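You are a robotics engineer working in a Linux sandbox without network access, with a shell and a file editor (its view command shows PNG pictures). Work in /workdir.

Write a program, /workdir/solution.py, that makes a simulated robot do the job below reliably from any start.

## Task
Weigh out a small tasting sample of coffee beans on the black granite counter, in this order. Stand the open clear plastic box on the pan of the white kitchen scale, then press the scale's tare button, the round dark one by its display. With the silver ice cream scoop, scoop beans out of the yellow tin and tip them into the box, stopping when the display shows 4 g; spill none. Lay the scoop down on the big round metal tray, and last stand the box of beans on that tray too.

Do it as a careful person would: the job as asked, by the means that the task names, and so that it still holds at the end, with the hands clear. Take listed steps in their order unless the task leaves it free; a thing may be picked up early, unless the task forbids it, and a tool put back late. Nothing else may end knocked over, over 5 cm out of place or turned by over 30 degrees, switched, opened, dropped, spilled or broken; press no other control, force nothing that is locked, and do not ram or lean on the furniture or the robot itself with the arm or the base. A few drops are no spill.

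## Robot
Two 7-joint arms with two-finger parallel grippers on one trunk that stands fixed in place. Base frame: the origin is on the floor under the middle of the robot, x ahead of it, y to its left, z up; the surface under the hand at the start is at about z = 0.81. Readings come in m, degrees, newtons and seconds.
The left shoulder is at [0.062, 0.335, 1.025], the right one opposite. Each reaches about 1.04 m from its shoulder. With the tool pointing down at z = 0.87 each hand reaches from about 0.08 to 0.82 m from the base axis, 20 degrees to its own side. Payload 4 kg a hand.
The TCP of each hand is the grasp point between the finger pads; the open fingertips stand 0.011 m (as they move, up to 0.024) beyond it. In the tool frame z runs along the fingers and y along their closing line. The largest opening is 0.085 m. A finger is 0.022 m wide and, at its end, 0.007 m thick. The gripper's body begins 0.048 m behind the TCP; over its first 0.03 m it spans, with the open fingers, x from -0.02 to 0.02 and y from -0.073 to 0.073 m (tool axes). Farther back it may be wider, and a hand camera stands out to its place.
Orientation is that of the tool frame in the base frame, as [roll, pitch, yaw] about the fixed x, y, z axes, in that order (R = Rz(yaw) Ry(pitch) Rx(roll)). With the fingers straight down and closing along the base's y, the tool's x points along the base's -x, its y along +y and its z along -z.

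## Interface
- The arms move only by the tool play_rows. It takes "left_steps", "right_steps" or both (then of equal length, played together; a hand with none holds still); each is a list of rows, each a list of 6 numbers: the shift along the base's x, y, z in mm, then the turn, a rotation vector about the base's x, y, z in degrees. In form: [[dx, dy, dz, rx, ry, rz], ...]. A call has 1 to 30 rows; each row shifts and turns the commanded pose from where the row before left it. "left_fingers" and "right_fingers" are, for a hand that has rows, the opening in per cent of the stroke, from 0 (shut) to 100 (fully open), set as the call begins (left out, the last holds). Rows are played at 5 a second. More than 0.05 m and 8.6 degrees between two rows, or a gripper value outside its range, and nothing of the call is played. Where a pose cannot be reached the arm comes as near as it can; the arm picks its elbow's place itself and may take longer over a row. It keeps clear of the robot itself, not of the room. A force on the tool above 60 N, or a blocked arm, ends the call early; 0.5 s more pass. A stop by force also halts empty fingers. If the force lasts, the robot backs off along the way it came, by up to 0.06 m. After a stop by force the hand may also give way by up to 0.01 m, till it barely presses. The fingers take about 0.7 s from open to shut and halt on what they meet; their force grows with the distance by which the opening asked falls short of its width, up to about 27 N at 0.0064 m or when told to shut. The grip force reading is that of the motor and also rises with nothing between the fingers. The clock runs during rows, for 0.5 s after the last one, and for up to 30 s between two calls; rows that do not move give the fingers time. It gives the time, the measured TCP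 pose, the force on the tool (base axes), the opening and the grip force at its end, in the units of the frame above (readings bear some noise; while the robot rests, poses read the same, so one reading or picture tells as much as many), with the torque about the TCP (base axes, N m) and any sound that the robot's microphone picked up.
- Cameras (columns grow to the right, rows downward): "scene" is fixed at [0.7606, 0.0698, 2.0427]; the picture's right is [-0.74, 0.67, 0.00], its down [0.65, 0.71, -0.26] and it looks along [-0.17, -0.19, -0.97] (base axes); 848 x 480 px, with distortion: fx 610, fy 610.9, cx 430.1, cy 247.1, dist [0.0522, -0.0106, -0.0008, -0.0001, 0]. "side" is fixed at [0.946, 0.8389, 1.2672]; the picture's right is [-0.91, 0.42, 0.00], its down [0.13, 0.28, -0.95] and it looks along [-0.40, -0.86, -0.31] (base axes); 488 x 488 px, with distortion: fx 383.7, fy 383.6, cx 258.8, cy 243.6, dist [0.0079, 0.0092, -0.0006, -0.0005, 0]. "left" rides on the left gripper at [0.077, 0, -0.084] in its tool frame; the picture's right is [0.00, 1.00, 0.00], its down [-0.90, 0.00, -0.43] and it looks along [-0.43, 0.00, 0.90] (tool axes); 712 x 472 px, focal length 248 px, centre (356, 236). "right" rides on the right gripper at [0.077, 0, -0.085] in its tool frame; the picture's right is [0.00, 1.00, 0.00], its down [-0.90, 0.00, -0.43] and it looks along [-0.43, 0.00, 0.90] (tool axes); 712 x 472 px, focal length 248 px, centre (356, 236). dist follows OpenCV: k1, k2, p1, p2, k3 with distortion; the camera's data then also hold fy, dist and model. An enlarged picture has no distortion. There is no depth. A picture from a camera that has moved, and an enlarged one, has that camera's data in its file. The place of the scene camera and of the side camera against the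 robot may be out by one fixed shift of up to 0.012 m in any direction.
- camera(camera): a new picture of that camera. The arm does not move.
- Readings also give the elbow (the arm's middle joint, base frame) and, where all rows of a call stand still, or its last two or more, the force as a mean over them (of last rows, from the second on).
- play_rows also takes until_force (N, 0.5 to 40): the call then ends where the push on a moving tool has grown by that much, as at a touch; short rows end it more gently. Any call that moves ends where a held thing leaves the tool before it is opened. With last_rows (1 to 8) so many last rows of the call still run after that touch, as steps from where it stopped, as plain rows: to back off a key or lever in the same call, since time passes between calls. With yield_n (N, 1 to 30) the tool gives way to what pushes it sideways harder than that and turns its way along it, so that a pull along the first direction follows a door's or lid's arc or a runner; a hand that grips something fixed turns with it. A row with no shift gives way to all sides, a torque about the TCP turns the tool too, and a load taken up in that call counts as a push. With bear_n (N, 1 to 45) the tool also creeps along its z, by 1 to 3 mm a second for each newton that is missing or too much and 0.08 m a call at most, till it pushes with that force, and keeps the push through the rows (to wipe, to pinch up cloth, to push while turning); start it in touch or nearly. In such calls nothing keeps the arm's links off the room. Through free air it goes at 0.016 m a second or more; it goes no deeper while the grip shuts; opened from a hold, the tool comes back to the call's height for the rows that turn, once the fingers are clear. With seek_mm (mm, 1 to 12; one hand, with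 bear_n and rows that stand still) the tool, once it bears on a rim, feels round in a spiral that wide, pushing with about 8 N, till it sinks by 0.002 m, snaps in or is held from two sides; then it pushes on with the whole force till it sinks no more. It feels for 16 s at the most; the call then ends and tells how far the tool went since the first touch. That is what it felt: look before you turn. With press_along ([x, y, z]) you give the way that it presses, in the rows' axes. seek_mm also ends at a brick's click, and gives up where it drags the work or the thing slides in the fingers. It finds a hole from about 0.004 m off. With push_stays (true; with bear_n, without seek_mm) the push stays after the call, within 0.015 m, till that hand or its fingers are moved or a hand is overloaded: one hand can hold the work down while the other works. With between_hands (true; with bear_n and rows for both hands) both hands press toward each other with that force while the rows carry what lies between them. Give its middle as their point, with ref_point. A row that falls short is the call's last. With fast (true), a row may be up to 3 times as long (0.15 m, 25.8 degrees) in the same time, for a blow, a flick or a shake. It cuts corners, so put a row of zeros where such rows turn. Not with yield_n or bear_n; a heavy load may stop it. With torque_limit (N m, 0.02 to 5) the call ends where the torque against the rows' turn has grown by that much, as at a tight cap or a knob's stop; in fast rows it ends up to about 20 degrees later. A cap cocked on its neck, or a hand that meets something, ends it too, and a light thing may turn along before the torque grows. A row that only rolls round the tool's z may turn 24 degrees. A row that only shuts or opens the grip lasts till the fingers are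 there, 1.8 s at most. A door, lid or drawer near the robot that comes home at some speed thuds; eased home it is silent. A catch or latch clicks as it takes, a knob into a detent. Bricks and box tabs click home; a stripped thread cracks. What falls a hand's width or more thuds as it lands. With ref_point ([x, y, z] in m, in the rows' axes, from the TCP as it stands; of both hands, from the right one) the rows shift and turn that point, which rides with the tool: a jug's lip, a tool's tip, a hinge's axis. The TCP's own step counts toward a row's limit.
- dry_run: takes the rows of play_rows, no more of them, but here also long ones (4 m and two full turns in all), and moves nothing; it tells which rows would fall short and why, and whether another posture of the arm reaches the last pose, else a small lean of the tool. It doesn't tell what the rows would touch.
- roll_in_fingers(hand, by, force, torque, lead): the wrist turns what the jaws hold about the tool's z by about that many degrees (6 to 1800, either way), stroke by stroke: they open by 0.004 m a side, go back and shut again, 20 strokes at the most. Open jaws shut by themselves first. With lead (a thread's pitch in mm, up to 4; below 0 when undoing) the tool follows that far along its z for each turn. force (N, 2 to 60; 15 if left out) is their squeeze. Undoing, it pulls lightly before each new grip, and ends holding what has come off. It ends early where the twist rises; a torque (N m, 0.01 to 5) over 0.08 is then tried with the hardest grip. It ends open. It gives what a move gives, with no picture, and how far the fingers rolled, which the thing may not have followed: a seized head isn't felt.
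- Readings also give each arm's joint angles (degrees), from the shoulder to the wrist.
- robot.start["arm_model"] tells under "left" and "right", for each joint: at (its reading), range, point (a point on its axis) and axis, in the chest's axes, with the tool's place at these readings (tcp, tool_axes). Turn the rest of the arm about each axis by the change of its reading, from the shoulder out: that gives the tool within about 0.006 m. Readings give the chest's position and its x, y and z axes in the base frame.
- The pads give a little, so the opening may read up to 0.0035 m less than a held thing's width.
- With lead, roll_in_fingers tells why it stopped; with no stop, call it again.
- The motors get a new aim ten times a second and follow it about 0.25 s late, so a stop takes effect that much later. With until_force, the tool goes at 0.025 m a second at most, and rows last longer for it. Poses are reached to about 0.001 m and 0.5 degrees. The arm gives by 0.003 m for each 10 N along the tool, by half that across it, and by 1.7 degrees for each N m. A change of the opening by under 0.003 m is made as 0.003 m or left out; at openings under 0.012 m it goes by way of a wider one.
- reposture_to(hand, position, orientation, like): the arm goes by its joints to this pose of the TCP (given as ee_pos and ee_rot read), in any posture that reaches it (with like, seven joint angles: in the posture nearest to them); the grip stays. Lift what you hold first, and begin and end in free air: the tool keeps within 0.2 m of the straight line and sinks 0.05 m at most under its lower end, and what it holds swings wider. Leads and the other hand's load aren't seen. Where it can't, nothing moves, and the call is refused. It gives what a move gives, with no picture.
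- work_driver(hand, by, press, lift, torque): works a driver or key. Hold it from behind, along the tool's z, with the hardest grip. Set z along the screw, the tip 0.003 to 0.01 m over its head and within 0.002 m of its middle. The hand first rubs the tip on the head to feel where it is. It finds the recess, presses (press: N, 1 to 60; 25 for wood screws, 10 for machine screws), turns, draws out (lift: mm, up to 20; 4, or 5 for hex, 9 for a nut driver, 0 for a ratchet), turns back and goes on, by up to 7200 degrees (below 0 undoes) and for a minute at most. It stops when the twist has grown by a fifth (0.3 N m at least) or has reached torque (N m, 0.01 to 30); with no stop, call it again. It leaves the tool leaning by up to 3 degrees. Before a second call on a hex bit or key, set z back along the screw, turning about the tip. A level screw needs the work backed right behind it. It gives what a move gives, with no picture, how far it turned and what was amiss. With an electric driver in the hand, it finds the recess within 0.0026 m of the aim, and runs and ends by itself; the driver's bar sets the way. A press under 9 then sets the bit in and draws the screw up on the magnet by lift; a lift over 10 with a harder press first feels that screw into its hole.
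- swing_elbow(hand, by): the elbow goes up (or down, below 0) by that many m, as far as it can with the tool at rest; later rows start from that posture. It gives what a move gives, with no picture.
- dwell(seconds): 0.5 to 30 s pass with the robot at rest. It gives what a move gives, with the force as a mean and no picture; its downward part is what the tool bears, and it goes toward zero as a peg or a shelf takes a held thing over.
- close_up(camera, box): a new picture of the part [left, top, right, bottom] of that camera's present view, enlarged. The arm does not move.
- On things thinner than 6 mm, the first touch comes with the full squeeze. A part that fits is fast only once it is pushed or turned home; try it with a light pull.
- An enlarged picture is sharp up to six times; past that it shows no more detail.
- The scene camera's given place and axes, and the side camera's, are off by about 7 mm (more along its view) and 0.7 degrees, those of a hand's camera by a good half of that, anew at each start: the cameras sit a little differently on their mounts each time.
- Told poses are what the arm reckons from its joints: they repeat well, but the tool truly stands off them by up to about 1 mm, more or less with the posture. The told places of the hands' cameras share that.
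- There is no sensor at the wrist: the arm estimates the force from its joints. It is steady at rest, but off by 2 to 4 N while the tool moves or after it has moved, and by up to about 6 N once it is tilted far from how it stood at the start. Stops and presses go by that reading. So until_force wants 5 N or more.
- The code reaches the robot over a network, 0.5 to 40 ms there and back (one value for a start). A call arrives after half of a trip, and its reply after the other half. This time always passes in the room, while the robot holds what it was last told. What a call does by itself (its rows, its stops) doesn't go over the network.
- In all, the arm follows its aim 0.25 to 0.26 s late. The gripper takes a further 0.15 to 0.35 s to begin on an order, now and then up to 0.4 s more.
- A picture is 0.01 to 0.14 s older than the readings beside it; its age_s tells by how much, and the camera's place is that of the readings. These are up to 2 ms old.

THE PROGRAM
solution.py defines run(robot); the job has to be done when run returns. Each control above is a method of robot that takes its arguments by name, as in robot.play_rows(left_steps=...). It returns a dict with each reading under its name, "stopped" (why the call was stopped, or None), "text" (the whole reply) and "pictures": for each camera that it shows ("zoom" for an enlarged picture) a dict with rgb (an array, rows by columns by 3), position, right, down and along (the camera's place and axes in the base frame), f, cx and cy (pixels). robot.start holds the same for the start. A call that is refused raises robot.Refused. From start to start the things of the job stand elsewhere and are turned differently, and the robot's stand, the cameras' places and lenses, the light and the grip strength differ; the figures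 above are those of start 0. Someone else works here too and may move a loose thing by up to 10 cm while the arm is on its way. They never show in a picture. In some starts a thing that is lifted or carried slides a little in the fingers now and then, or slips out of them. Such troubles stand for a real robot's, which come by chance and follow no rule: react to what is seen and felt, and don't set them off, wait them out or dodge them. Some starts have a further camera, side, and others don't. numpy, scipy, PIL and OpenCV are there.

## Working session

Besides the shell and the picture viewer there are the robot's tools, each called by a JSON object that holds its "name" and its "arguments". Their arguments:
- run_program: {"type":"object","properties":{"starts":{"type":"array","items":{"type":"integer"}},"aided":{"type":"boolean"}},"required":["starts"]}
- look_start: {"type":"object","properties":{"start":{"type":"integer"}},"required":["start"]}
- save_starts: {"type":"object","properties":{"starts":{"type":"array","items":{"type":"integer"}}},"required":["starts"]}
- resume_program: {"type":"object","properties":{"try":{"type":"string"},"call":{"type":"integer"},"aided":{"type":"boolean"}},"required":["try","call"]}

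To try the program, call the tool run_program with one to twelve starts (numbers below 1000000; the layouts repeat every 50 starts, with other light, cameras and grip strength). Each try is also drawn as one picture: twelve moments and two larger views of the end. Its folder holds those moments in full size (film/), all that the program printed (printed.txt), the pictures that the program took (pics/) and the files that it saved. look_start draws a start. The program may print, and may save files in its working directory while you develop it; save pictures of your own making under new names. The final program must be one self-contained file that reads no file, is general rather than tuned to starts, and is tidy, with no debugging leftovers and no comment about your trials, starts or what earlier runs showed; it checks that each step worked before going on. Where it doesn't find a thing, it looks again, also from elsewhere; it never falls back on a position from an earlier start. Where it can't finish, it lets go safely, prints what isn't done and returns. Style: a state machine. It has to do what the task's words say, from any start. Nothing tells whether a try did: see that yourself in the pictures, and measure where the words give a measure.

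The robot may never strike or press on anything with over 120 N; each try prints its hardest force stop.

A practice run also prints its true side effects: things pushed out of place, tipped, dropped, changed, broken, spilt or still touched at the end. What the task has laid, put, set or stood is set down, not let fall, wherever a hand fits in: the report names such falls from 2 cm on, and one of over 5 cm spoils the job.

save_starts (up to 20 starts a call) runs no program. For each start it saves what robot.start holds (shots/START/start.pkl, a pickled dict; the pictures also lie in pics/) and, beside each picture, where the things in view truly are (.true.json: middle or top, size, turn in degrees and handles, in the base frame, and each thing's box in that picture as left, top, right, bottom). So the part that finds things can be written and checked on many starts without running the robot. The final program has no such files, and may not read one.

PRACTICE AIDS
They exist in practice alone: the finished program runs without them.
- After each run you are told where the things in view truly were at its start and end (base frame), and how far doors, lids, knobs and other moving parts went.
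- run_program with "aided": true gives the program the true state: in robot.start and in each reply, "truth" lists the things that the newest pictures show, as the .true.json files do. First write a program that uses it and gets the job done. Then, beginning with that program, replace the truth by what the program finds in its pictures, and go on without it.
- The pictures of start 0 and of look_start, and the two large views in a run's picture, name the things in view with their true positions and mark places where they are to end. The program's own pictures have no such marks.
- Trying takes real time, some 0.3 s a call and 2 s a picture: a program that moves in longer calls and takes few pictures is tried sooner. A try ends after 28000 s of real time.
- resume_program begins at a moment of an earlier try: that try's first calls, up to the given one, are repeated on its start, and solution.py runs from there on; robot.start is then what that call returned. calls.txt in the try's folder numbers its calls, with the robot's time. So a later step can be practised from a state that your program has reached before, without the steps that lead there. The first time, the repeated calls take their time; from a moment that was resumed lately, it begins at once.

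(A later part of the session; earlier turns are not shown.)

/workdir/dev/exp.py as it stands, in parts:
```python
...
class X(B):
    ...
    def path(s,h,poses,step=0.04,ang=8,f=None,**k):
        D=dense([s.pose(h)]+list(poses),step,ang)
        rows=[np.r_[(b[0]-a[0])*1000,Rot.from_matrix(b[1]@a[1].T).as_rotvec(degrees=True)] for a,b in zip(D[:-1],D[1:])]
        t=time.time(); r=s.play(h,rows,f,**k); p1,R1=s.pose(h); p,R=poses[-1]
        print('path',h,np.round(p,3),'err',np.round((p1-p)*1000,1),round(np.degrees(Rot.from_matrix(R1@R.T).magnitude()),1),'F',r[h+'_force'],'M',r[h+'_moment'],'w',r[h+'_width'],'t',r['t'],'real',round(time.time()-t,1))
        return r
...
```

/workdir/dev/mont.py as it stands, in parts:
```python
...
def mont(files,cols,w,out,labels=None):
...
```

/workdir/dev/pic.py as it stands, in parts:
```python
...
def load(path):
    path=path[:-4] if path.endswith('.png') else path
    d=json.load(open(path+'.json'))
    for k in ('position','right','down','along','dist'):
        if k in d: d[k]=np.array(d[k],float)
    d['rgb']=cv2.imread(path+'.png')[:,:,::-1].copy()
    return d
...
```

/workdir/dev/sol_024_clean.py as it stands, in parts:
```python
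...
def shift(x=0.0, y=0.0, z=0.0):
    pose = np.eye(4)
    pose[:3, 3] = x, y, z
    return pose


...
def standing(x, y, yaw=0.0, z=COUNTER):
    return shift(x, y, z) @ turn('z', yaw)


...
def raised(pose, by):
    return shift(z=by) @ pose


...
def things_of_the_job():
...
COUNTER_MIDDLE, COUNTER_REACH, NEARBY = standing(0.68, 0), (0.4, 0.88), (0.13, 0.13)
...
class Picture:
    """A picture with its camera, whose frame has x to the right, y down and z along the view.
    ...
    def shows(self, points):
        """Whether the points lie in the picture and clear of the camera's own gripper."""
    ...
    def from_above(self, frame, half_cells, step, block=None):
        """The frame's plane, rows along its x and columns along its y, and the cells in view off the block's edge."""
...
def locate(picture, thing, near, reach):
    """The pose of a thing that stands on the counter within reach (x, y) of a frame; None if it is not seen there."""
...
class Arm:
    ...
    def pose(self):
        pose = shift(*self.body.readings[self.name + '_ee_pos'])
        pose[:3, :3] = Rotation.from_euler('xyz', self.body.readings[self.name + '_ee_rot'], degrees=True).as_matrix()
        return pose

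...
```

{"name": "run_program", "arguments": {"starts": [30,31,32,33,34,35,36,37,38,39]}}

```text
start 30: the program ran to its end; ended at 306 s after 195 calls; force stops 0; side effects: none; picture: runs/024_start30/film.png
truly, at the start (base frame, m): food box middle [0.397, -0.275, 0.84], turned -159.0 degrees; kitchen scale pan top [0.588, -0.084, 0.828], turned -90.0 degrees; kitchen scale tare button middle [0.484, -0.139, 0.829], slid to -0.0 (shut 0.0, open 0.002); ice cream scoop middle [0.583, 0.459, 0.823], turned 90.0 degrees; coffee bean tin middle [0.69, 0.159, 0.852], turned 19.0 degrees; serving tray middle [0.85, -0.526, 0.819], turned 152.0 degrees; lid middle [0.43, -0.484, 0.818], turned -90.0 degrees; kitchen scale middle [0.57, -0.084, 0.819], turned -90.0 degrees
truly, at the end (base frame, m): food box middle [0.87, -0.459, 0.844], turned -140.0 degrees; kitchen scale pan top [0.588, -0.084, 0.828], turned -90.0 degrees; kitchen scale tare button middle [0.484, -0.139, 0.829], slid to -0.0 (shut 0.0, open 0.002); ice cream scoop middle [0.756, -0.544, 0.827], turned -60.0 degrees; coffee bean tin middle [0.694, 0.153, 0.852], turned 19.0 degrees; serving tray middle [0.85, -0.526, 0.819], turned 152.0 degrees; lid middle [0.43, -0.484, 0.818], turned -90.0 degrees
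truly, parts that move: kitchen scale tare button slides from 0 (shut) to 2 (open) mm: -0 at the start, -0 to 1.6 on the way, -0 at the end; counter linen top drawer slides from 0 (shut) to 424 (open) mm: 0 at the start, 0 to 0 on the way, 0 at the end; counter linen middle drawer slides from 0 (shut) to 424 (open) mm: 0 at the start, 0 to 0 on the way, 0 at the end
Done.

start 31: the program ran to its end; ended at 349 s after 231 calls; force stops 0; side effects: none; picture: runs/024_start31/film.png
truly, at the start (base frame, m): food box middle [0.417, -0.2, 0.84], turned -90.0 degrees; kitchen scale pan top [0.555, 0.0, 0.828], turned -90.0 degrees; kitchen scale tare button middle [0.451, -0.055, 0.829], slid to -0.0 (shut 0.0, open 0.002); ice cream scoop middle [0.527, 0.47, 0.823], turned 172.0 degrees; coffee bean tin middle [0.73, 0.248, 0.852], turned 7.0 degrees; serving tray middle [0.803, -0.433, 0.819], turned 162.0 degrees; lid middle [0.397, -0.4, 0.818], turned -90.0 degrees; kitchen scale middle [0.537, 0.0, 0.819], turned -90.0 degrees
truly, at the end (base frame, m): food box middle [0.803, -0.43, 0.844], turned -60.0 degrees; kitchen scale pan top [0.555, 0.0, 0.828], turned -90.0 degrees; kitchen scale tare button middle [0.451, -0.055, 0.829], slid to -0.0 (shut 0.0, open 0.002); ice cream scoop middle [0.714, -0.454, 0.827], turned -60.0 degrees; coffee bean tin middle [0.729, 0.249, 0.852], turned 12.0 degrees; serving tray middle [0.803, -0.433, 0.819], turned 162.0 degrees; lid middle [0.397, -0.4, 0.818], turned -90.0 degrees
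truly, parts that move: kitchen scale tare button slides from 0 (shut) to 2 (open) mm: -0 at the start, -0 to 1.5 on the way, -0 at the end
Done.

start 32: the program ran to its end; ended at 310 s after 199 calls; force stops 0; side effects: none; picture: runs/024_start32/film.png
truly, at the start (base frame, m): food box middle [0.396, -0.157, 0.84], turned -88.0 degrees; kitchen scale pan top [0.588, -0.058, 0.828], turned -90.0 degrees; kitchen scale tare button middle [0.484, -0.113, 0.829], slid to -0.0 (shut 0.0, open 0.002); ice cream scoop middle [0.5, 0.333, 0.823], turned 107.0 degrees; coffee bean tin middle [0.7, 0.245, 0.852], turned -59.0 degrees; serving tray middle [0.842, -0.542, 0.819], turned 158.0 degrees; lid middle [0.43, -0.458, 0.818], turned -90.0 degrees; kitchen scale middle [0.57, -0.058, 0.819], turned -90.0 degrees
truly, at the end (base frame, m): food box middle [0.837, -0.542, 0.844], turned 100.0 degrees; kitchen scale pan top [0.588, -0.058, 0.828], turned -90.0 degrees; kitchen scale tare button middle [0.484, -0.113, 0.829], slid to -0.0 (shut 0.0, open 0.002); ice cream scoop middle [0.744, -0.529, 0.827], turned -80.0 degrees; coffee bean tin middle [0.707, 0.236, 0.852], turned -60.0 degrees; serving tray middle [0.842, -0.542, 0.819], turned 158.0 degrees; lid middle [0.43, -0.458, 0.818], turned -90.0 degrees
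truly, parts that move: kitchen scale tare button slides from 0 (shut) to 2 (open) mm: -0 at the start, -0 to 1.6 on the way, -0 at the end; counter linen top drawer slides from 0 (shut) to 424 (open) mm: 0 at the start, 0 to 0 on the way, 0 at the end; counter linen middle drawer slides from 0 (shut) to 424 (open) mm: 0 at the start, 0 to 0 on the way, 0 at the end
Done.

start 33: the program ran to its end; ended at 399 s after 235 calls; force stops 0; side effects: none; picture: runs/024_start33/film.png
truly, at the start (base frame, m): food box middle [0.477, -0.163, 0.84], turned 105.0 degrees; kitchen scale pan top [0.697, -0.05, 0.828], turned -90.0 degrees; kitchen scale tare button middle [0.593, -0.105, 0.829], slid to -0.0 (shut 0.0, open 0.002); ice cream scoop middle [0.714, 0.483, 0.823], turned 116.0 degrees; coffee bean tin middle [0.861, 0.059, 0.852], turned 9.0 degrees; serving tray middle [0.819, -0.587, 0.819], turned 93.0 degrees; lid middle [0.539, -0.45, 0.818], turned -90.0 degrees; kitchen scale middle [0.679, -0.05, 0.819], turned -90.0 degrees
truly, at the end (base frame, m): food box middle [0.847, -0.548, 0.844], turned -80.0 degrees; kitchen scale pan top [0.697, -0.05, 0.828], turned -90.0 degrees; kitchen scale tare button middle [0.593, -0.105, 0.829], slid to -0.0 (shut 0.0, open 0.002); ice cream scoop middle [0.736, -0.54, 0.827], turned -100.0 degrees; coffee bean tin middle [0.857, 0.055, 0.852], turned 27.0 degrees; serving tray middle [0.819, -0.587, 0.819], turned 93.0 degrees; lid middle [0.539, -0.45, 0.818], turned -90.0 degrees
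truly, parts that move: kitchen scale tare button slides from 0 (shut) to 2 (open) mm: -0 at the start, -0 to 1.5 on the way, -0 at the end; counter linen top drawer slides from 0 (shut) to 424 (open) mm: 0 at the start, 0 to 0 on the way, 0 at the end; counter linen middle drawer slides from 0 (shut) to 424 (open) mm: 0 at the start, 0 to 0 on the way, 0 at the end
dig: the scoop slipped out of the left hand
Done.

start 34: the program ran to its end; ended at 309 s after 197 calls; force stops 0; side effects: none; picture: runs/024_start34/film.png
truly, at the start (base frame, m): food box middle [0.439, -0.032, 0.84], turned 8.0 degrees; kitchen scale pan top [0.588, 0.133, 0.828], turned -90.0 degrees; kitchen scale tare button middle [0.484, 0.078, 0.829], slid to -0.0 (shut 0.0, open 0.002); ice cream scoop middle [0.466, 0.413, 0.823], turned -78.0 degrees; coffee bean tin middle [0.764, 0.267, 0.852], turned 84.0 degrees; serving tray middle [0.737, -0.338, 0.819], turned -104.0 degrees; kitchen scale middle [0.57, 0.133, 0.819], turned -90.0 degrees; lid middle [0.43, -0.267, 0.818], turned -90.0 degrees
truly, at the end (base frame, m): food box middle [0.733, -0.336, 0.844], turned -40.0 degrees; kitchen scale pan top [0.588, 0.133, 0.828], turned -90.0 degrees; kitchen scale tare button middle [0.484, 0.078, 0.829], slid to -0.0 (shut 0.0, open 0.002); ice cream scoop middle [0.679, -0.41, 0.827], turned -40.0 degrees; coffee bean tin middle [0.765, 0.265, 0.852], turned 88.0 degrees; serving tray middle [0.737, -0.338, 0.819], turned -104.0 degrees
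truly, parts that move: kitchen scale tare button slides from 0 (shut) to 2 (open) mm: -0 at the start, -0 to 1.5 on the way, -0 at the end; counter linen top drawer slides from 0 (shut) to 424 (open) mm: 0 at the start, 0 to 0 on the way, 0 at the end; counter linen middle drawer slides from 0 (shut) to 424 (open) mm: 0 at the start, 0 to 0 on the way, 0 at the end
Done.

start 35: the program ran to its end; ended at 259 s after 148 calls; force stops 0; side effects: none; picture: runs/024_start35/film.png
truly, at the start (base frame, m): food box middle [0.439, -0.081, 0.84], turned 33.0 degrees; kitchen scale pan top [0.678, 0.05, 0.828], turned -90.0 degrees; kitchen scale tare button middle [0.574, -0.005, 0.829], slid to -0.0 (shut 0.0, open 0.002); ice cream scoop middle [0.49, 0.509, 0.823], turned -54.0 degrees; coffee bean tin middle [0.717, 0.384, 0.852], turned -84.0 degrees; serving tray middle [0.876, -0.39, 0.819], turned -81.0 degrees; lid middle [0.52, -0.35, 0.818], turned -90.0 degrees; kitchen scale middle [0.66, 0.05, 0.819], turned -90.0 degrees
truly, at the end (base frame, m): food box middle [0.896, -0.325, 0.844], turned -140.0 degrees; kitchen scale pan top [0.678, 0.05, 0.828], turned -90.0 degrees; kitchen scale tare button middle [0.574, -0.005, 0.829], slid to -0.0 (shut 0.0, open 0.002); ice cream scoop middle [0.78, -0.412, 0.827], turned -60.0 degrees; coffee bean tin middle [0.717, 0.382, 0.852], turned -96.0 degrees; serving tray middle [0.876, -0.39, 0.819], turned -81.0 degrees
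truly, parts that move: kitchen scale tare button slides from 0 (shut) to 2 (open) mm: -0 at the start, -0 to 1.5 on the way, -0 at the end
Done.

start 36: the program ran to its end; ended at 336 s after 205 calls; force stops 0; side effects: none; picture: runs/024_start36/film.png
truly, at the start (base frame, m): food box middle [0.474, -0.12, 0.84], turned 42.0 degrees; kitchen scale pan top [0.638, 0.077, 0.828], turned -90.0 degrees; kitchen scale tare button middle [0.534, 0.022, 0.829], slid to -0.0 (shut 0.0, open 0.002); ice cream scoop middle [0.592, 0.291, 0.823], turned 56.0 degrees; coffee bean tin middle [0.744, 0.275, 0.852], turned -159.0 degrees; serving tray middle [0.891, -0.282, 0.819], turned 105.0 degrees; lid middle [0.48, -0.323, 0.818], turned -90.0 degrees; kitchen scale middle [0.62, 0.077, 0.819], turned -90.0 degrees
truly, at the end (base frame, m): food box middle [0.818, -0.296, 0.844], turned -100.0 degrees; kitchen scale pan top [0.638, 0.077, 0.828], turned -90.0 degrees; kitchen scale tare button middle [0.534, 0.022, 0.829], slid to -0.0 (shut 0.0, open 0.002); ice cream scoop middle [0.9, -0.189, 0.827], turned -20.0 degrees; coffee bean tin middle [0.746, 0.278, 0.852], turned -149.0 degrees; serving tray middle [0.891, -0.282, 0.819], turned 105.0 degrees
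truly, parts that move: kitchen scale tare button slides from 0 (shut) to 2 (open) mm: -0 at the start, -0 to 1.5 on the way, -0 at the end; counter linen top drawer slides from 0 (shut) to 424 (open) mm: 0 at the start, 0 to 0 on the way, 0 at the end
Done.

start 37: the program ran to its end; ended at 335 s after 213 calls; force stops 0; side effects: none; picture: runs/024_start37/film.png
truly, at the start (base frame, m): food box middle [0.442, -0.152, 0.84], turned 96.0 degrees; kitchen scale pan top [0.732, 0.0, 0.828], turned -90.0 degrees; kitchen scale tare button middle [0.628, -0.055, 0.829], slid to -0.0 (shut 0.0, open 0.002); ice cream scoop middle [0.666, 0.56, 0.823], turned -116.0 degrees; coffee bean tin middle [0.531, 0.267, 0.852], turned -150.0 degrees; serving tray middle [0.874, -0.33, 0.819], turned -90.0 degrees; lid middle [0.574, -0.4, 0.818], turned -90.0 degrees; kitchen scale middle [0.714, 0.0, 0.819], turned -90.0 degrees
truly, at the end (base frame, m): food box middle [0.875, -0.251, 0.844], turned -160.0 degrees; kitchen scale pan top [0.732, 0.0, 0.828], turned -90.0 degrees; kitchen scale tare button middle [0.628, -0.055, 0.829], slid to -0.0 (shut 0.0, open 0.002); ice cream scoop middle [0.782, -0.351, 0.827], turned -60.0 degrees; coffee bean tin middle [0.532, 0.259, 0.852], turned -151.0 degrees; serving tray middle [0.874, -0.33, 0.819], turned -90.0 degrees
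truly, parts that move: kitchen scale tare button slides from 0 (shut) to 2 (open) mm: -0 at the start, -0 to 1.5 on the way, -0 at the end
Done.

start 38: the program ran to its end; ended at 258 s after 148 calls; force stops 0; side effects: none; picture: runs/024_start38/film.png
truly, at the start (base frame, m): food box middle [0.45, -0.042, 0.84], turned -90.0 degrees; kitchen scale pan top [0.588, 0.158, 0.828], turned -90.0 degrees; kitchen scale tare button middle [0.484, 0.103, 0.829], slid to -0.0 (shut 0.0, open 0.002); ice cream scoop middle [0.576, 0.594, 0.823], turned 48.0 degrees; coffee bean tin middle [0.777, 0.238, 0.852], turned -41.0 degrees; serving tray middle [0.75, -0.233, 0.819], turned -161.0 degrees; lid middle [0.43, -0.242, 0.818], turned -90.0 degrees; kitchen scale middle [0.57, 0.158, 0.819], turned -90.0 degrees; enamel mug middle [0.75, 0.593, 0.848], turned -90.0 degrees
truly, at the end (base frame, m): food box middle [0.746, -0.231, 0.844], turned -60.0 degrees; kitchen scale pan top [0.588, 0.158, 0.828], turned -90.0 degrees; kitchen scale tare button middle [0.484, 0.103, 0.829], slid to -0.0 (shut 0.0, open 0.002); ice cream scoop middle [0.815, -0.166, 0.827], turned -60.0 degrees; coffee bean tin middle [0.775, 0.238, 0.852], turned -39.0 degrees; serving tray middle [0.75, -0.233, 0.819], turned -161.0 degrees
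truly, parts that move: kitchen scale tare button slides from 0 (shut) to 2 (open) mm: -0 at the start, -0 to 1.4 on the way, -0 at the end; counter linen top drawer slides from 0 (shut) to 424 (open) mm: 0 at the start, 0 to 0 on the way, 0 at the end; counter linen middle drawer slides from 0 (shut) to 424 (open) mm: 0 at the start, 0 to 0 on the way, 0 at the end
Done.

start 39: the program ran to its end; ended at 318 s after 206 calls; force stops 0; side effects: none; picture: runs/024_start39/film.png
truly, at the start (base frame, m): food box middle [0.539, -0.038, 0.84], turned -177.0 degrees; kitchen scale pan top [0.588, 0.214, 0.828], turned -90.0 degrees; kitchen scale tare button middle [0.484, 0.159, 0.829], slid to -0.0 (shut 0.0, open 0.002); ice cream scoop middle [0.594, 0.407, 0.823], turned 34.0 degrees; coffee bean tin middle [0.385, 0.415, 0.852], turned 147.0 degrees; serving tray middle [0.851, -0.203, 0.819], turned -173.0 degrees; lid middle [0.43, -0.186, 0.818], turned -90.0 degrees; kitchen scale middle [0.57, 0.214, 0.819], turned -90.0 degrees
truly, at the end (base frame, m): food box middle [0.894, -0.21, 0.844], turned -140.0 degrees; kitchen scale pan top [0.588, 0.214, 0.828], turned -90.0 degrees; kitchen scale tare button middle [0.484, 0.159, 0.829], slid to -0.0 (shut 0.0, open 0.002); ice cream scoop middle [0.758, -0.191, 0.827], turned -80.0 degrees; coffee bean tin middle [0.387, 0.407, 0.852], turned 148.0 degrees; serving tray middle [0.851, -0.203, 0.819], turned -173.0 degrees
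truly, parts that move: kitchen scale tare button slides from 0 (shut) to 2 (open) mm: -0 at the start, -0 to 1.5 on the way, -0 at the end; counter linen top drawer slides from 0 (shut) to 424 (open) mm: 0 at the start, 0 to 0 on the way, 0 at the end; counter linen middle drawer slides from 0 (shut) to 424 (open) mm: 0 at the start, 0 to 0 on the way, 0 at the end
Done.
```

```bash
cd /workdir; ls runs/024_start30 runs/024_start30/film; ls runs/024_start30/pics | tail -24; cat dev/beans.py; cat dev/mont.py; tail -5 runs/024_start30/calls.txt | cut -c1-200
```

```text
runs/024_start30:
calls.txt
film
film.png
pics
printed.txt
solution.py

runs/024_start30/film:
00_0s.png
01_20s.png
02_45s.png
03_62s.png
04_89s.png
05_106s.png
06_136s.png
07_163s.png
08_211s.png
09_240s.png
10_285s.png
11_306s.png
175_zoom.json
175_zoom.png
183_zoom.json
183_zoom.png
185_zoom.json
185_zoom.png
188_zoom.json
188_zoom.png
190_zoom.json
190_zoom.png
191_scene.json
191_scene.png
202_right.json
202_right.png
208_right.json
208_right.png
214_scene.json
214_scene.png
216_right.json
216_right.png
221_right.json
221_right.png
227_scene.json
227_scene.png
import sys; sys.path.insert(0,'/workdir/dev')
from replay import *
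from mont import mont
from pic import ortho
ims=[];labs=[]
for run in sys.argv[1:]:
    P=pictures(run); scale=[s[4] for s in spots(run) if s[2]=='scale' and s[4]][-1]
    c=[int(re.match(r'\[(\d+)',l)[1]) for l in open(run+'/printed.txt') if '  display' in l][-1]
    d=load(P[c]); pan=(standing(*scale)@shift(-0.02))[:3,3]
    ims.append(ortho(d,pan,0.83,(0.095,0.08),0.0004,scale[2])[...,::-1].copy()); labs.append(run[5:])
mont(ims,4,440,'/tmp/m.png',labs)
import sys,cv2,numpy as np
def mont(files,cols,w,out,labels=None):
    ims=[]
    for i,f in enumerate(files):
        im=cv2.imread(f) if isinstance(f,str) else f
        h=int(round(im.shape[0]*w/im.shape[1]))
        im=cv2.resize(im,(w,h),interpolation=cv2.INTER_AREA if w<im.shape[1] else cv2.INTER_CUBIC)
        lab=labels[i] if labels else (f[-28:] if isinstance(f,str) else str(i))
        cv2.putText(im,lab,(4,14),cv2.FONT_HERSHEY_SIMPLEX,0.45,(0,255,255),1)
        ims.append(im)
    H=max(i.shape[0] for i in ims)
    ims=[cv2.copyMakeBorder(i,0,H-i.shape[0],0,0,cv2.BORDER_CONSTANT) for i in ims]
    while len(ims)%cols: ims.append(np.zeros_like(ims[0]))
    cv2.imwrite(out,np.vstack([np.hstack(ims[i:i+cols]) for i in range(0,len(ims),cols)]))
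if __name__=='__main__':
    mont(sys.argv[4:],int(sys.argv[2]),int(sys.argv[3]),sys.argv[1])
191 301.3 s play_rows
192 302.4 s play_rows
193 303.3 s play_rows
194 306.2 s play_rows
195 306.2 s camera
```

View /workdir/runs/024_start33/film.png

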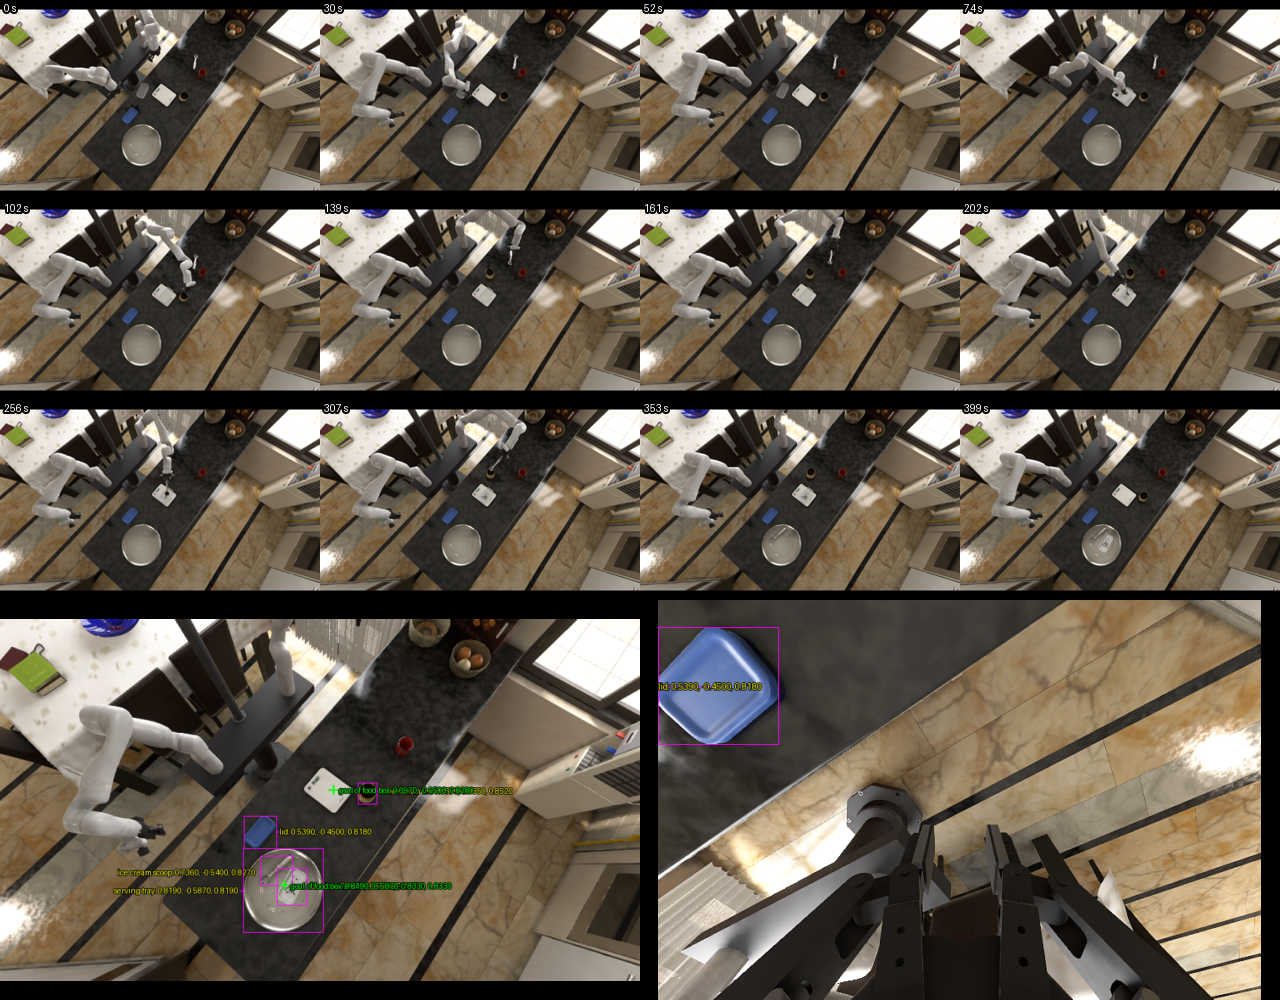

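```bash
cd /workdir; cat > dev/final.py <<'EOF'
import sys,glob; sys.path.insert(0,'/workdir/dev')
from replay import *
from mont import mont
ims=[];labs=[];ends=[]
for run in sys.argv[1:]:
    z=sorted(glob.glob(run+'/pics/*_zoom.png'))[-1]; ims.append(cv2.imread(z)); labs.append(run[5:])
    s=sorted(glob.glob(run+'/pics/*_scene.png'))[-1]; p=Picture(load(s)); th={t.name:t for t in things_of_the_job()}
    tray=locate(p,th['tray'],COUNTER_MIDDLE,COUNTER_REACH)
    rgb,_=p.from_above(raised(tray,0.02),(110,110),0.002); ends.append(np.uint8(rgb[...,::-1]))
mont(ims,5,380,'/tmp/m.png',labs); mont(ends,5,380,'/tmp/e.png',labs)
EOF
python dev/final.py runs/024_*
```

```text
(no output)
```

View /tmp/m.png

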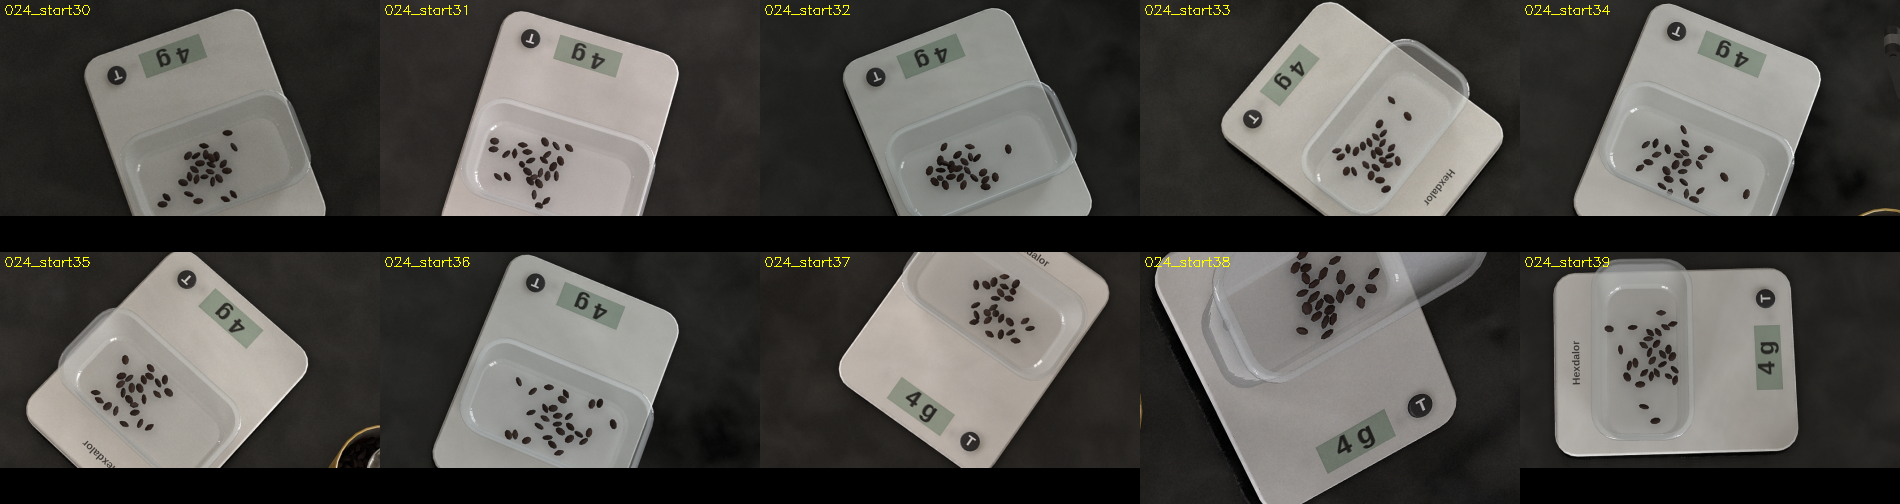

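View /tmp/e.png

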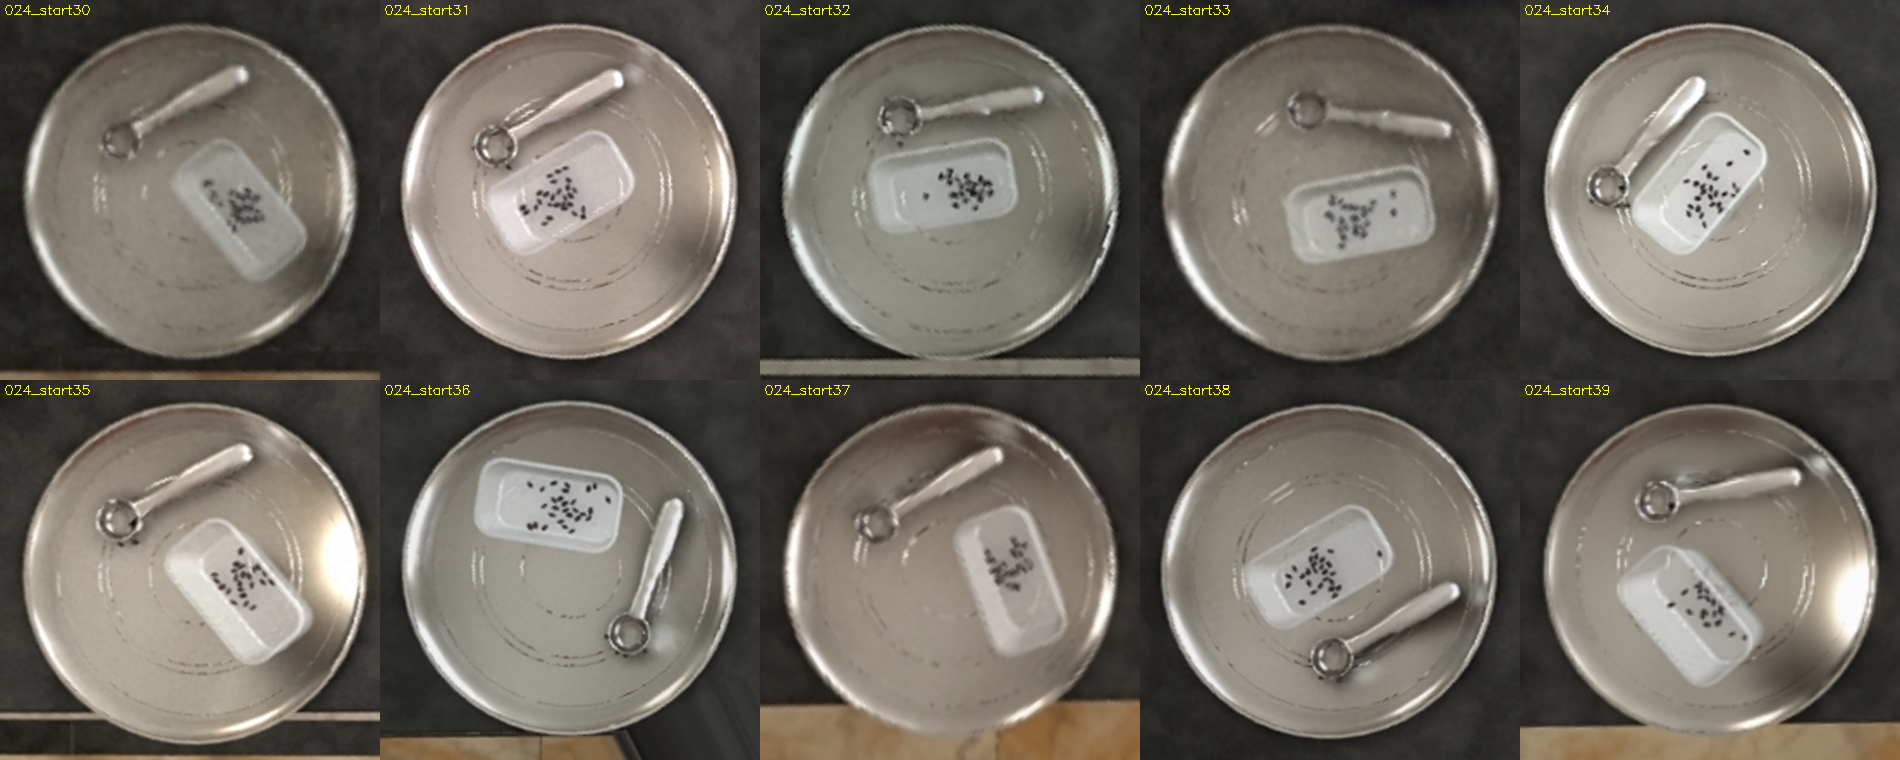

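```bash
cd /workdir; cat > /tmp/sp.py <<'EOF'
import sys,glob; sys.path.insert(0,'/workdir/dev')
from replay import *
from mont import mont
ims=[];labs=[]
for n,(x,y,yaw) in {31:(0.714,-0.454,-60),32:(0.744,-0.529,-80),35:(0.78,-0.412,-60),36:(0.9,-0.189,-20),38:(0.815,-0.166,-60)}.items():
    run='runs/024_start%d'%n
    F=standing(x,y,yaw,0.83)@shift(0.072)
    cand=[f for f in sorted(glob.glob(run+'/pics/*.png')) if f.endswith(('left.png','right.png'))]
    got=0
    for f in cand[::-1][:6]:
        p=Picture(load(f),0.0)
        if p.shows(F[:3,3][None])[0] and norm(p.pose[:3,3]-F[:3,3])<0.4 and got<2:
            rgb,_=p.from_above(F,(150,150),0.0004); ims.append(np.uint8(rgb[...,::-1])); labs.append('%d %s'%(n,f[-13:])); got+=1
mont(ims,5,380,'/tmp/m.png',labs)
EOF
python /tmp/sp.py
```

```text
(no output)
```

View /tmp/m.png

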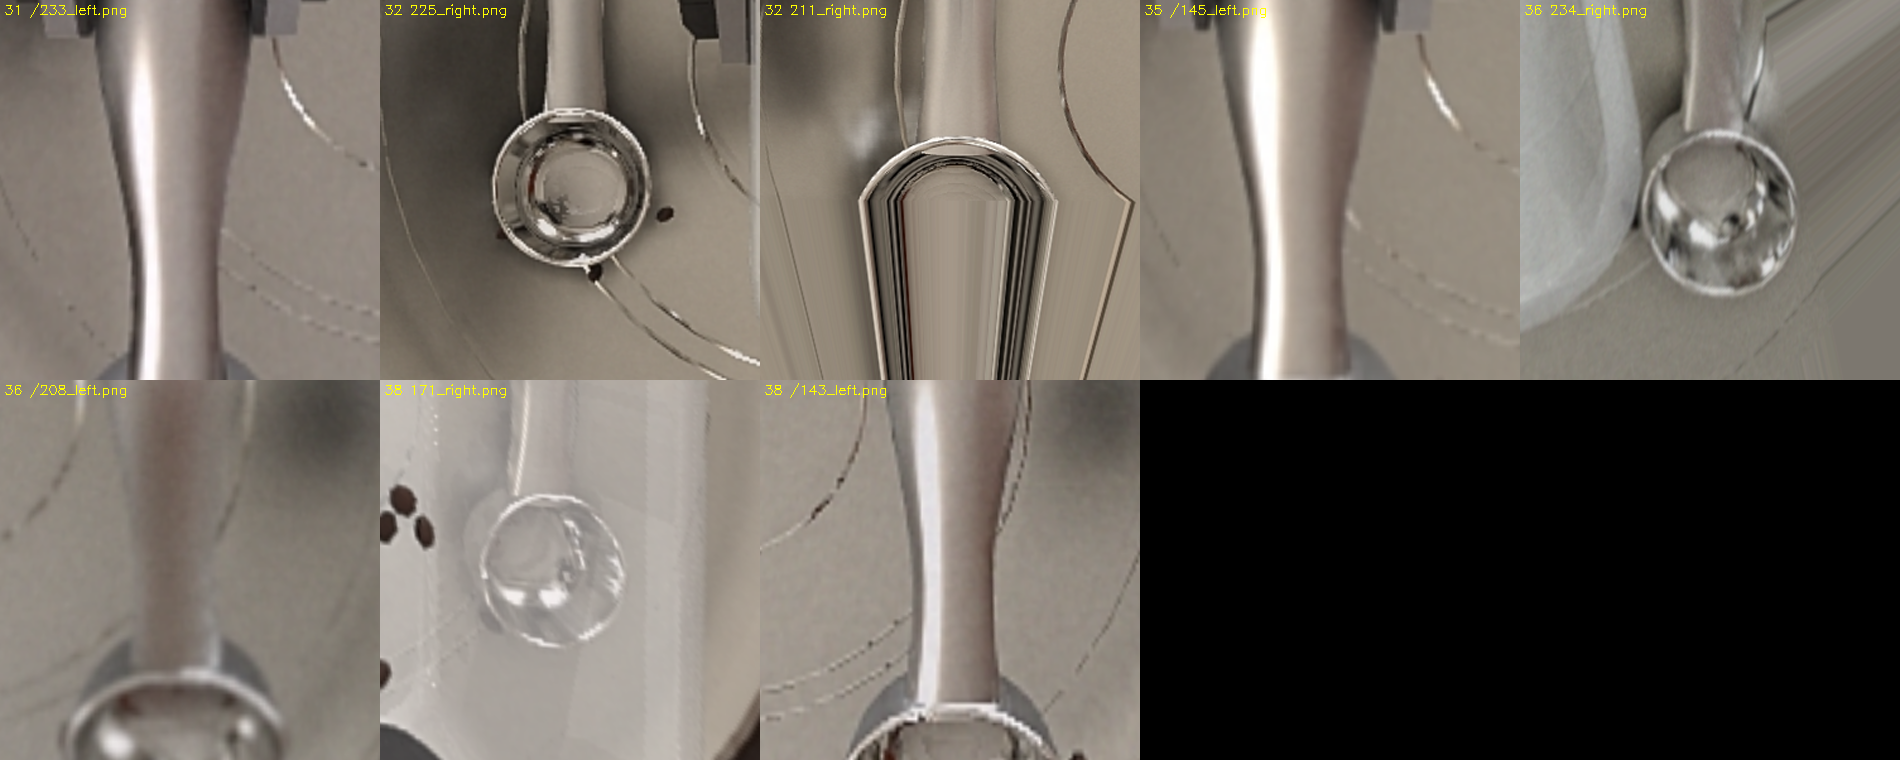

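```bash
cd /workdir; for n in 32 38; do ls runs/024_start$n/pics | grep png | tail -22 | tr '\n' ' '; echo; done; cat > /tmp/sp2.py <<'EOF'
import sys,glob; sys.path.insert(0,'/workdir/dev')
from replay import *
from mont import mont
ims=[];labs=[]
for run in sys.argv[1:]:
    z=sorted(glob.glob(run+'/pics/*_zoom.png'))
    f=z[-4]; ims.append(cv2.imread(f)); labs.append(run[9:]+f[-13:])
mont(ims,4,480,'/tmp/m.png',labs)
EOF
python /tmp/sp2.py runs/024_*
```

```text
158_zoom.png 160_zoom.png 162_zoom.png 164_zoom.png 166_zoom.png 168_zoom.png 171_zoom.png 173_zoom.png 175_zoom.png 178_left.png 181_zoom.png 189_zoom.png 191_zoom.png 193_zoom.png 195_zoom.png 196_scene.png 205_right.png 211_right.png 216_scene.png 218_right.png 225_right.png 230_scene.png 
100_zoom.png 102_zoom.png 104_zoom.png 107_zoom.png 109_zoom.png 111_zoom.png 113_zoom.png 115_zoom.png 118_zoom.png 121_left.png 124_zoom.png 133_zoom.png 135_zoom.png 137_zoom.png 139_zoom.png 140_scene.png 143_left.png 149_scene.png 151_left.png 165_right.png 171_right.png 177_scene.png 
```

View /tmp/m.png

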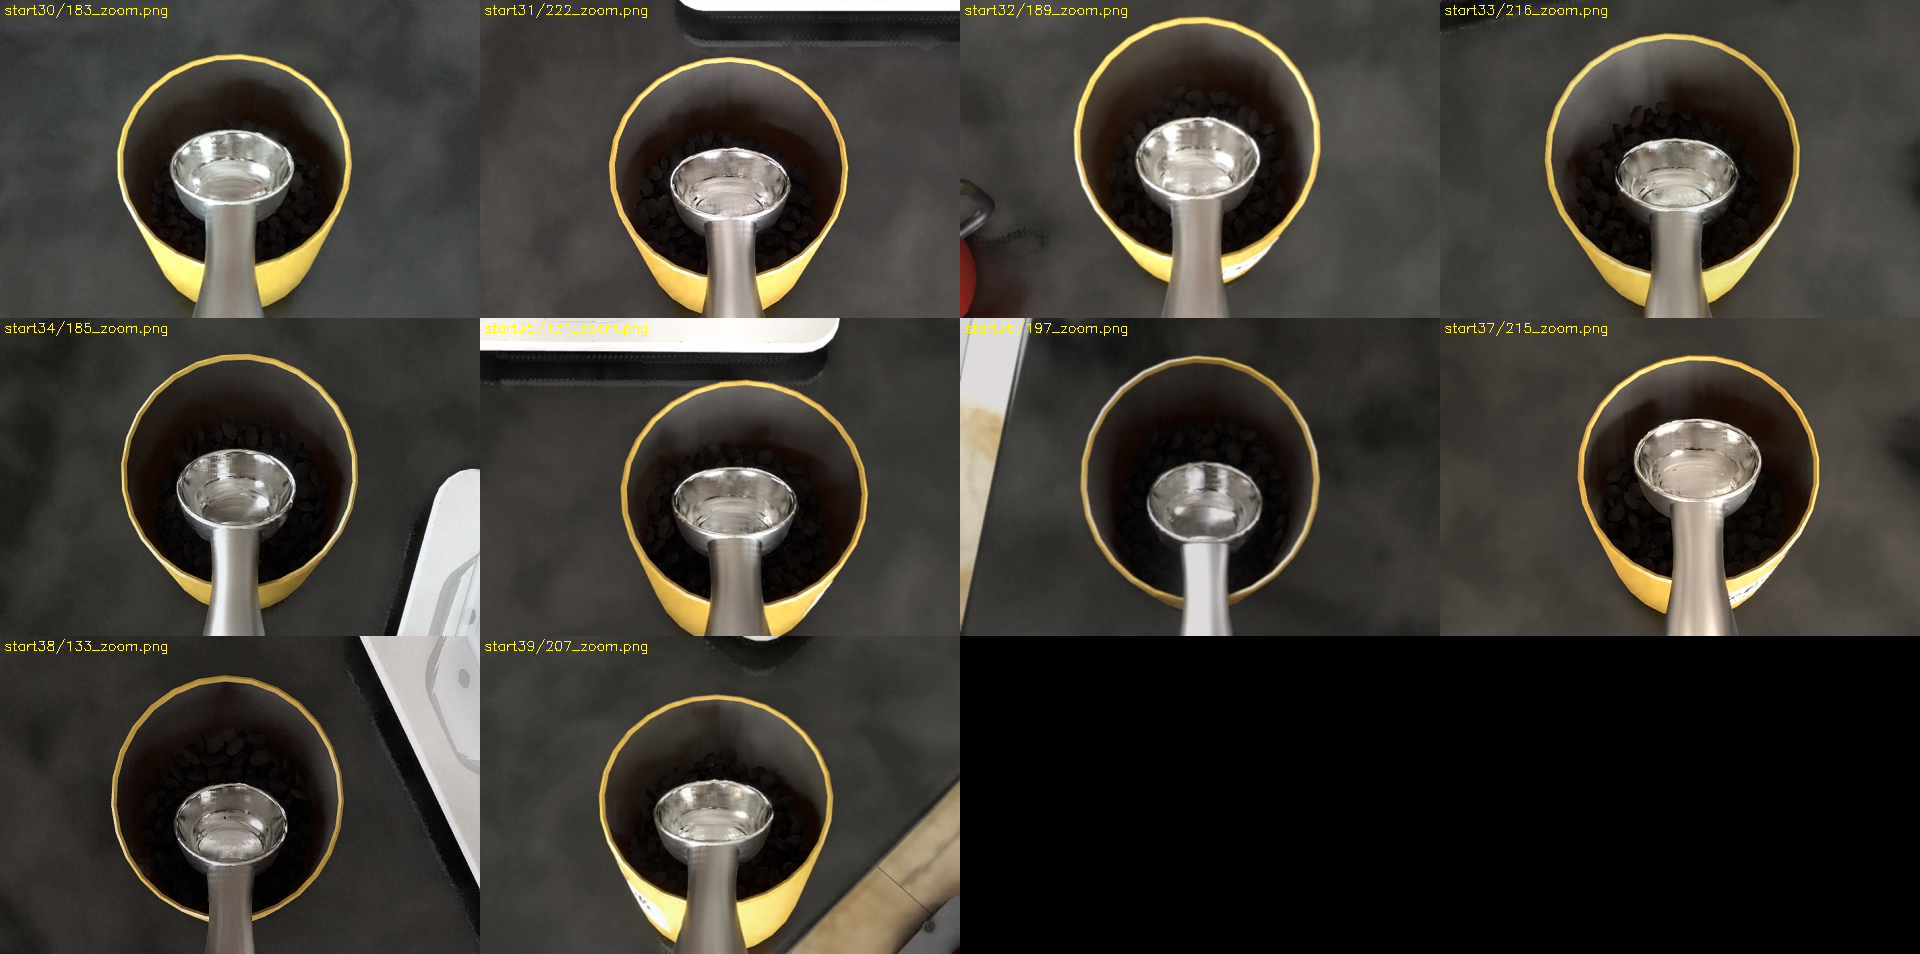

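```bash
cd /workdir; cat > /tmp/sp3.py <<'EOF'
import sys,glob; sys.path.insert(0,'/workdir/dev')
from replay import *
from mont import mont
ims=[];labs=[]
for run in sys.argv[1:]:
    fs=sorted(glob.glob(run+'/pics/*.png'))
    z=max(i for i,f in enumerate(fs) if f.endswith('zoom.png'))
    after=[f for f in fs[z+1:] if not f.endswith('scene.png')]
    f=after[0]; im=cv2.imread(f)
    ims.append(im[90:310,246:466].copy()); labs.append(run[9:]+f[-14:])
mont(ims,5,380,'/tmp/m.png',labs)
EOF
python /tmp/sp3.py runs/024_*
```

```text
(no output)
```

View /tmp/m.png

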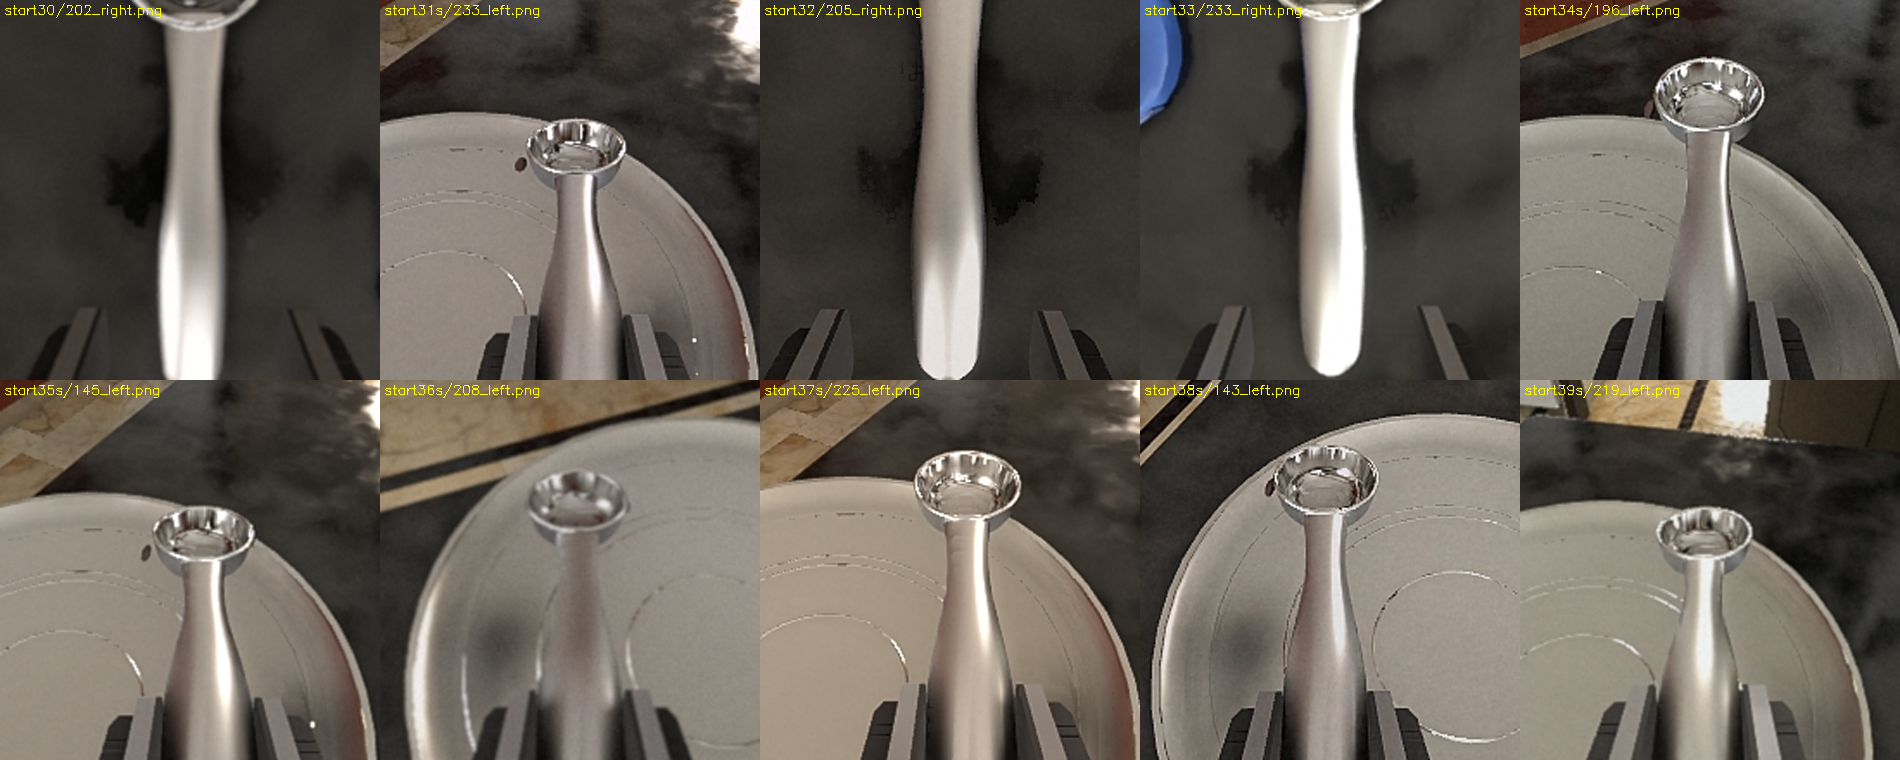

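```bash
cd /workdir; cat > /tmp/sp4.py <<'EOF'
import sys,glob; sys.path.insert(0,'/workdir/dev')
from replay import *
from mont import mont
ims=[];labs=[]
for run in sys.argv[1:]:
    fs=[f for f in sorted(glob.glob(run+'/pics/*_left.png'))]
    keep=[]
    for f in fs:
        d=load(f); al=np.array(d['along']); pos=np.array(d['position'])
        if int(f.split('/')[-1][:3])>55: keep.append(f)
    for f in keep[-7:]:
        im=cv2.imread(f); ims.append(im[130:260,291:421].copy()); labs.append(run[14:]+f[-13:-9])
    while len(ims)%7: ims.append(np.zeros((130,130,3),np.uint8)); labs.append('')
mont(ims,7,270,'/tmp/m.png',labs)
EOF
python /tmp/sp4.py runs/024_start31 runs/024_start32 runs/024_start35 runs/024_start38
```

```text
(no output)
```

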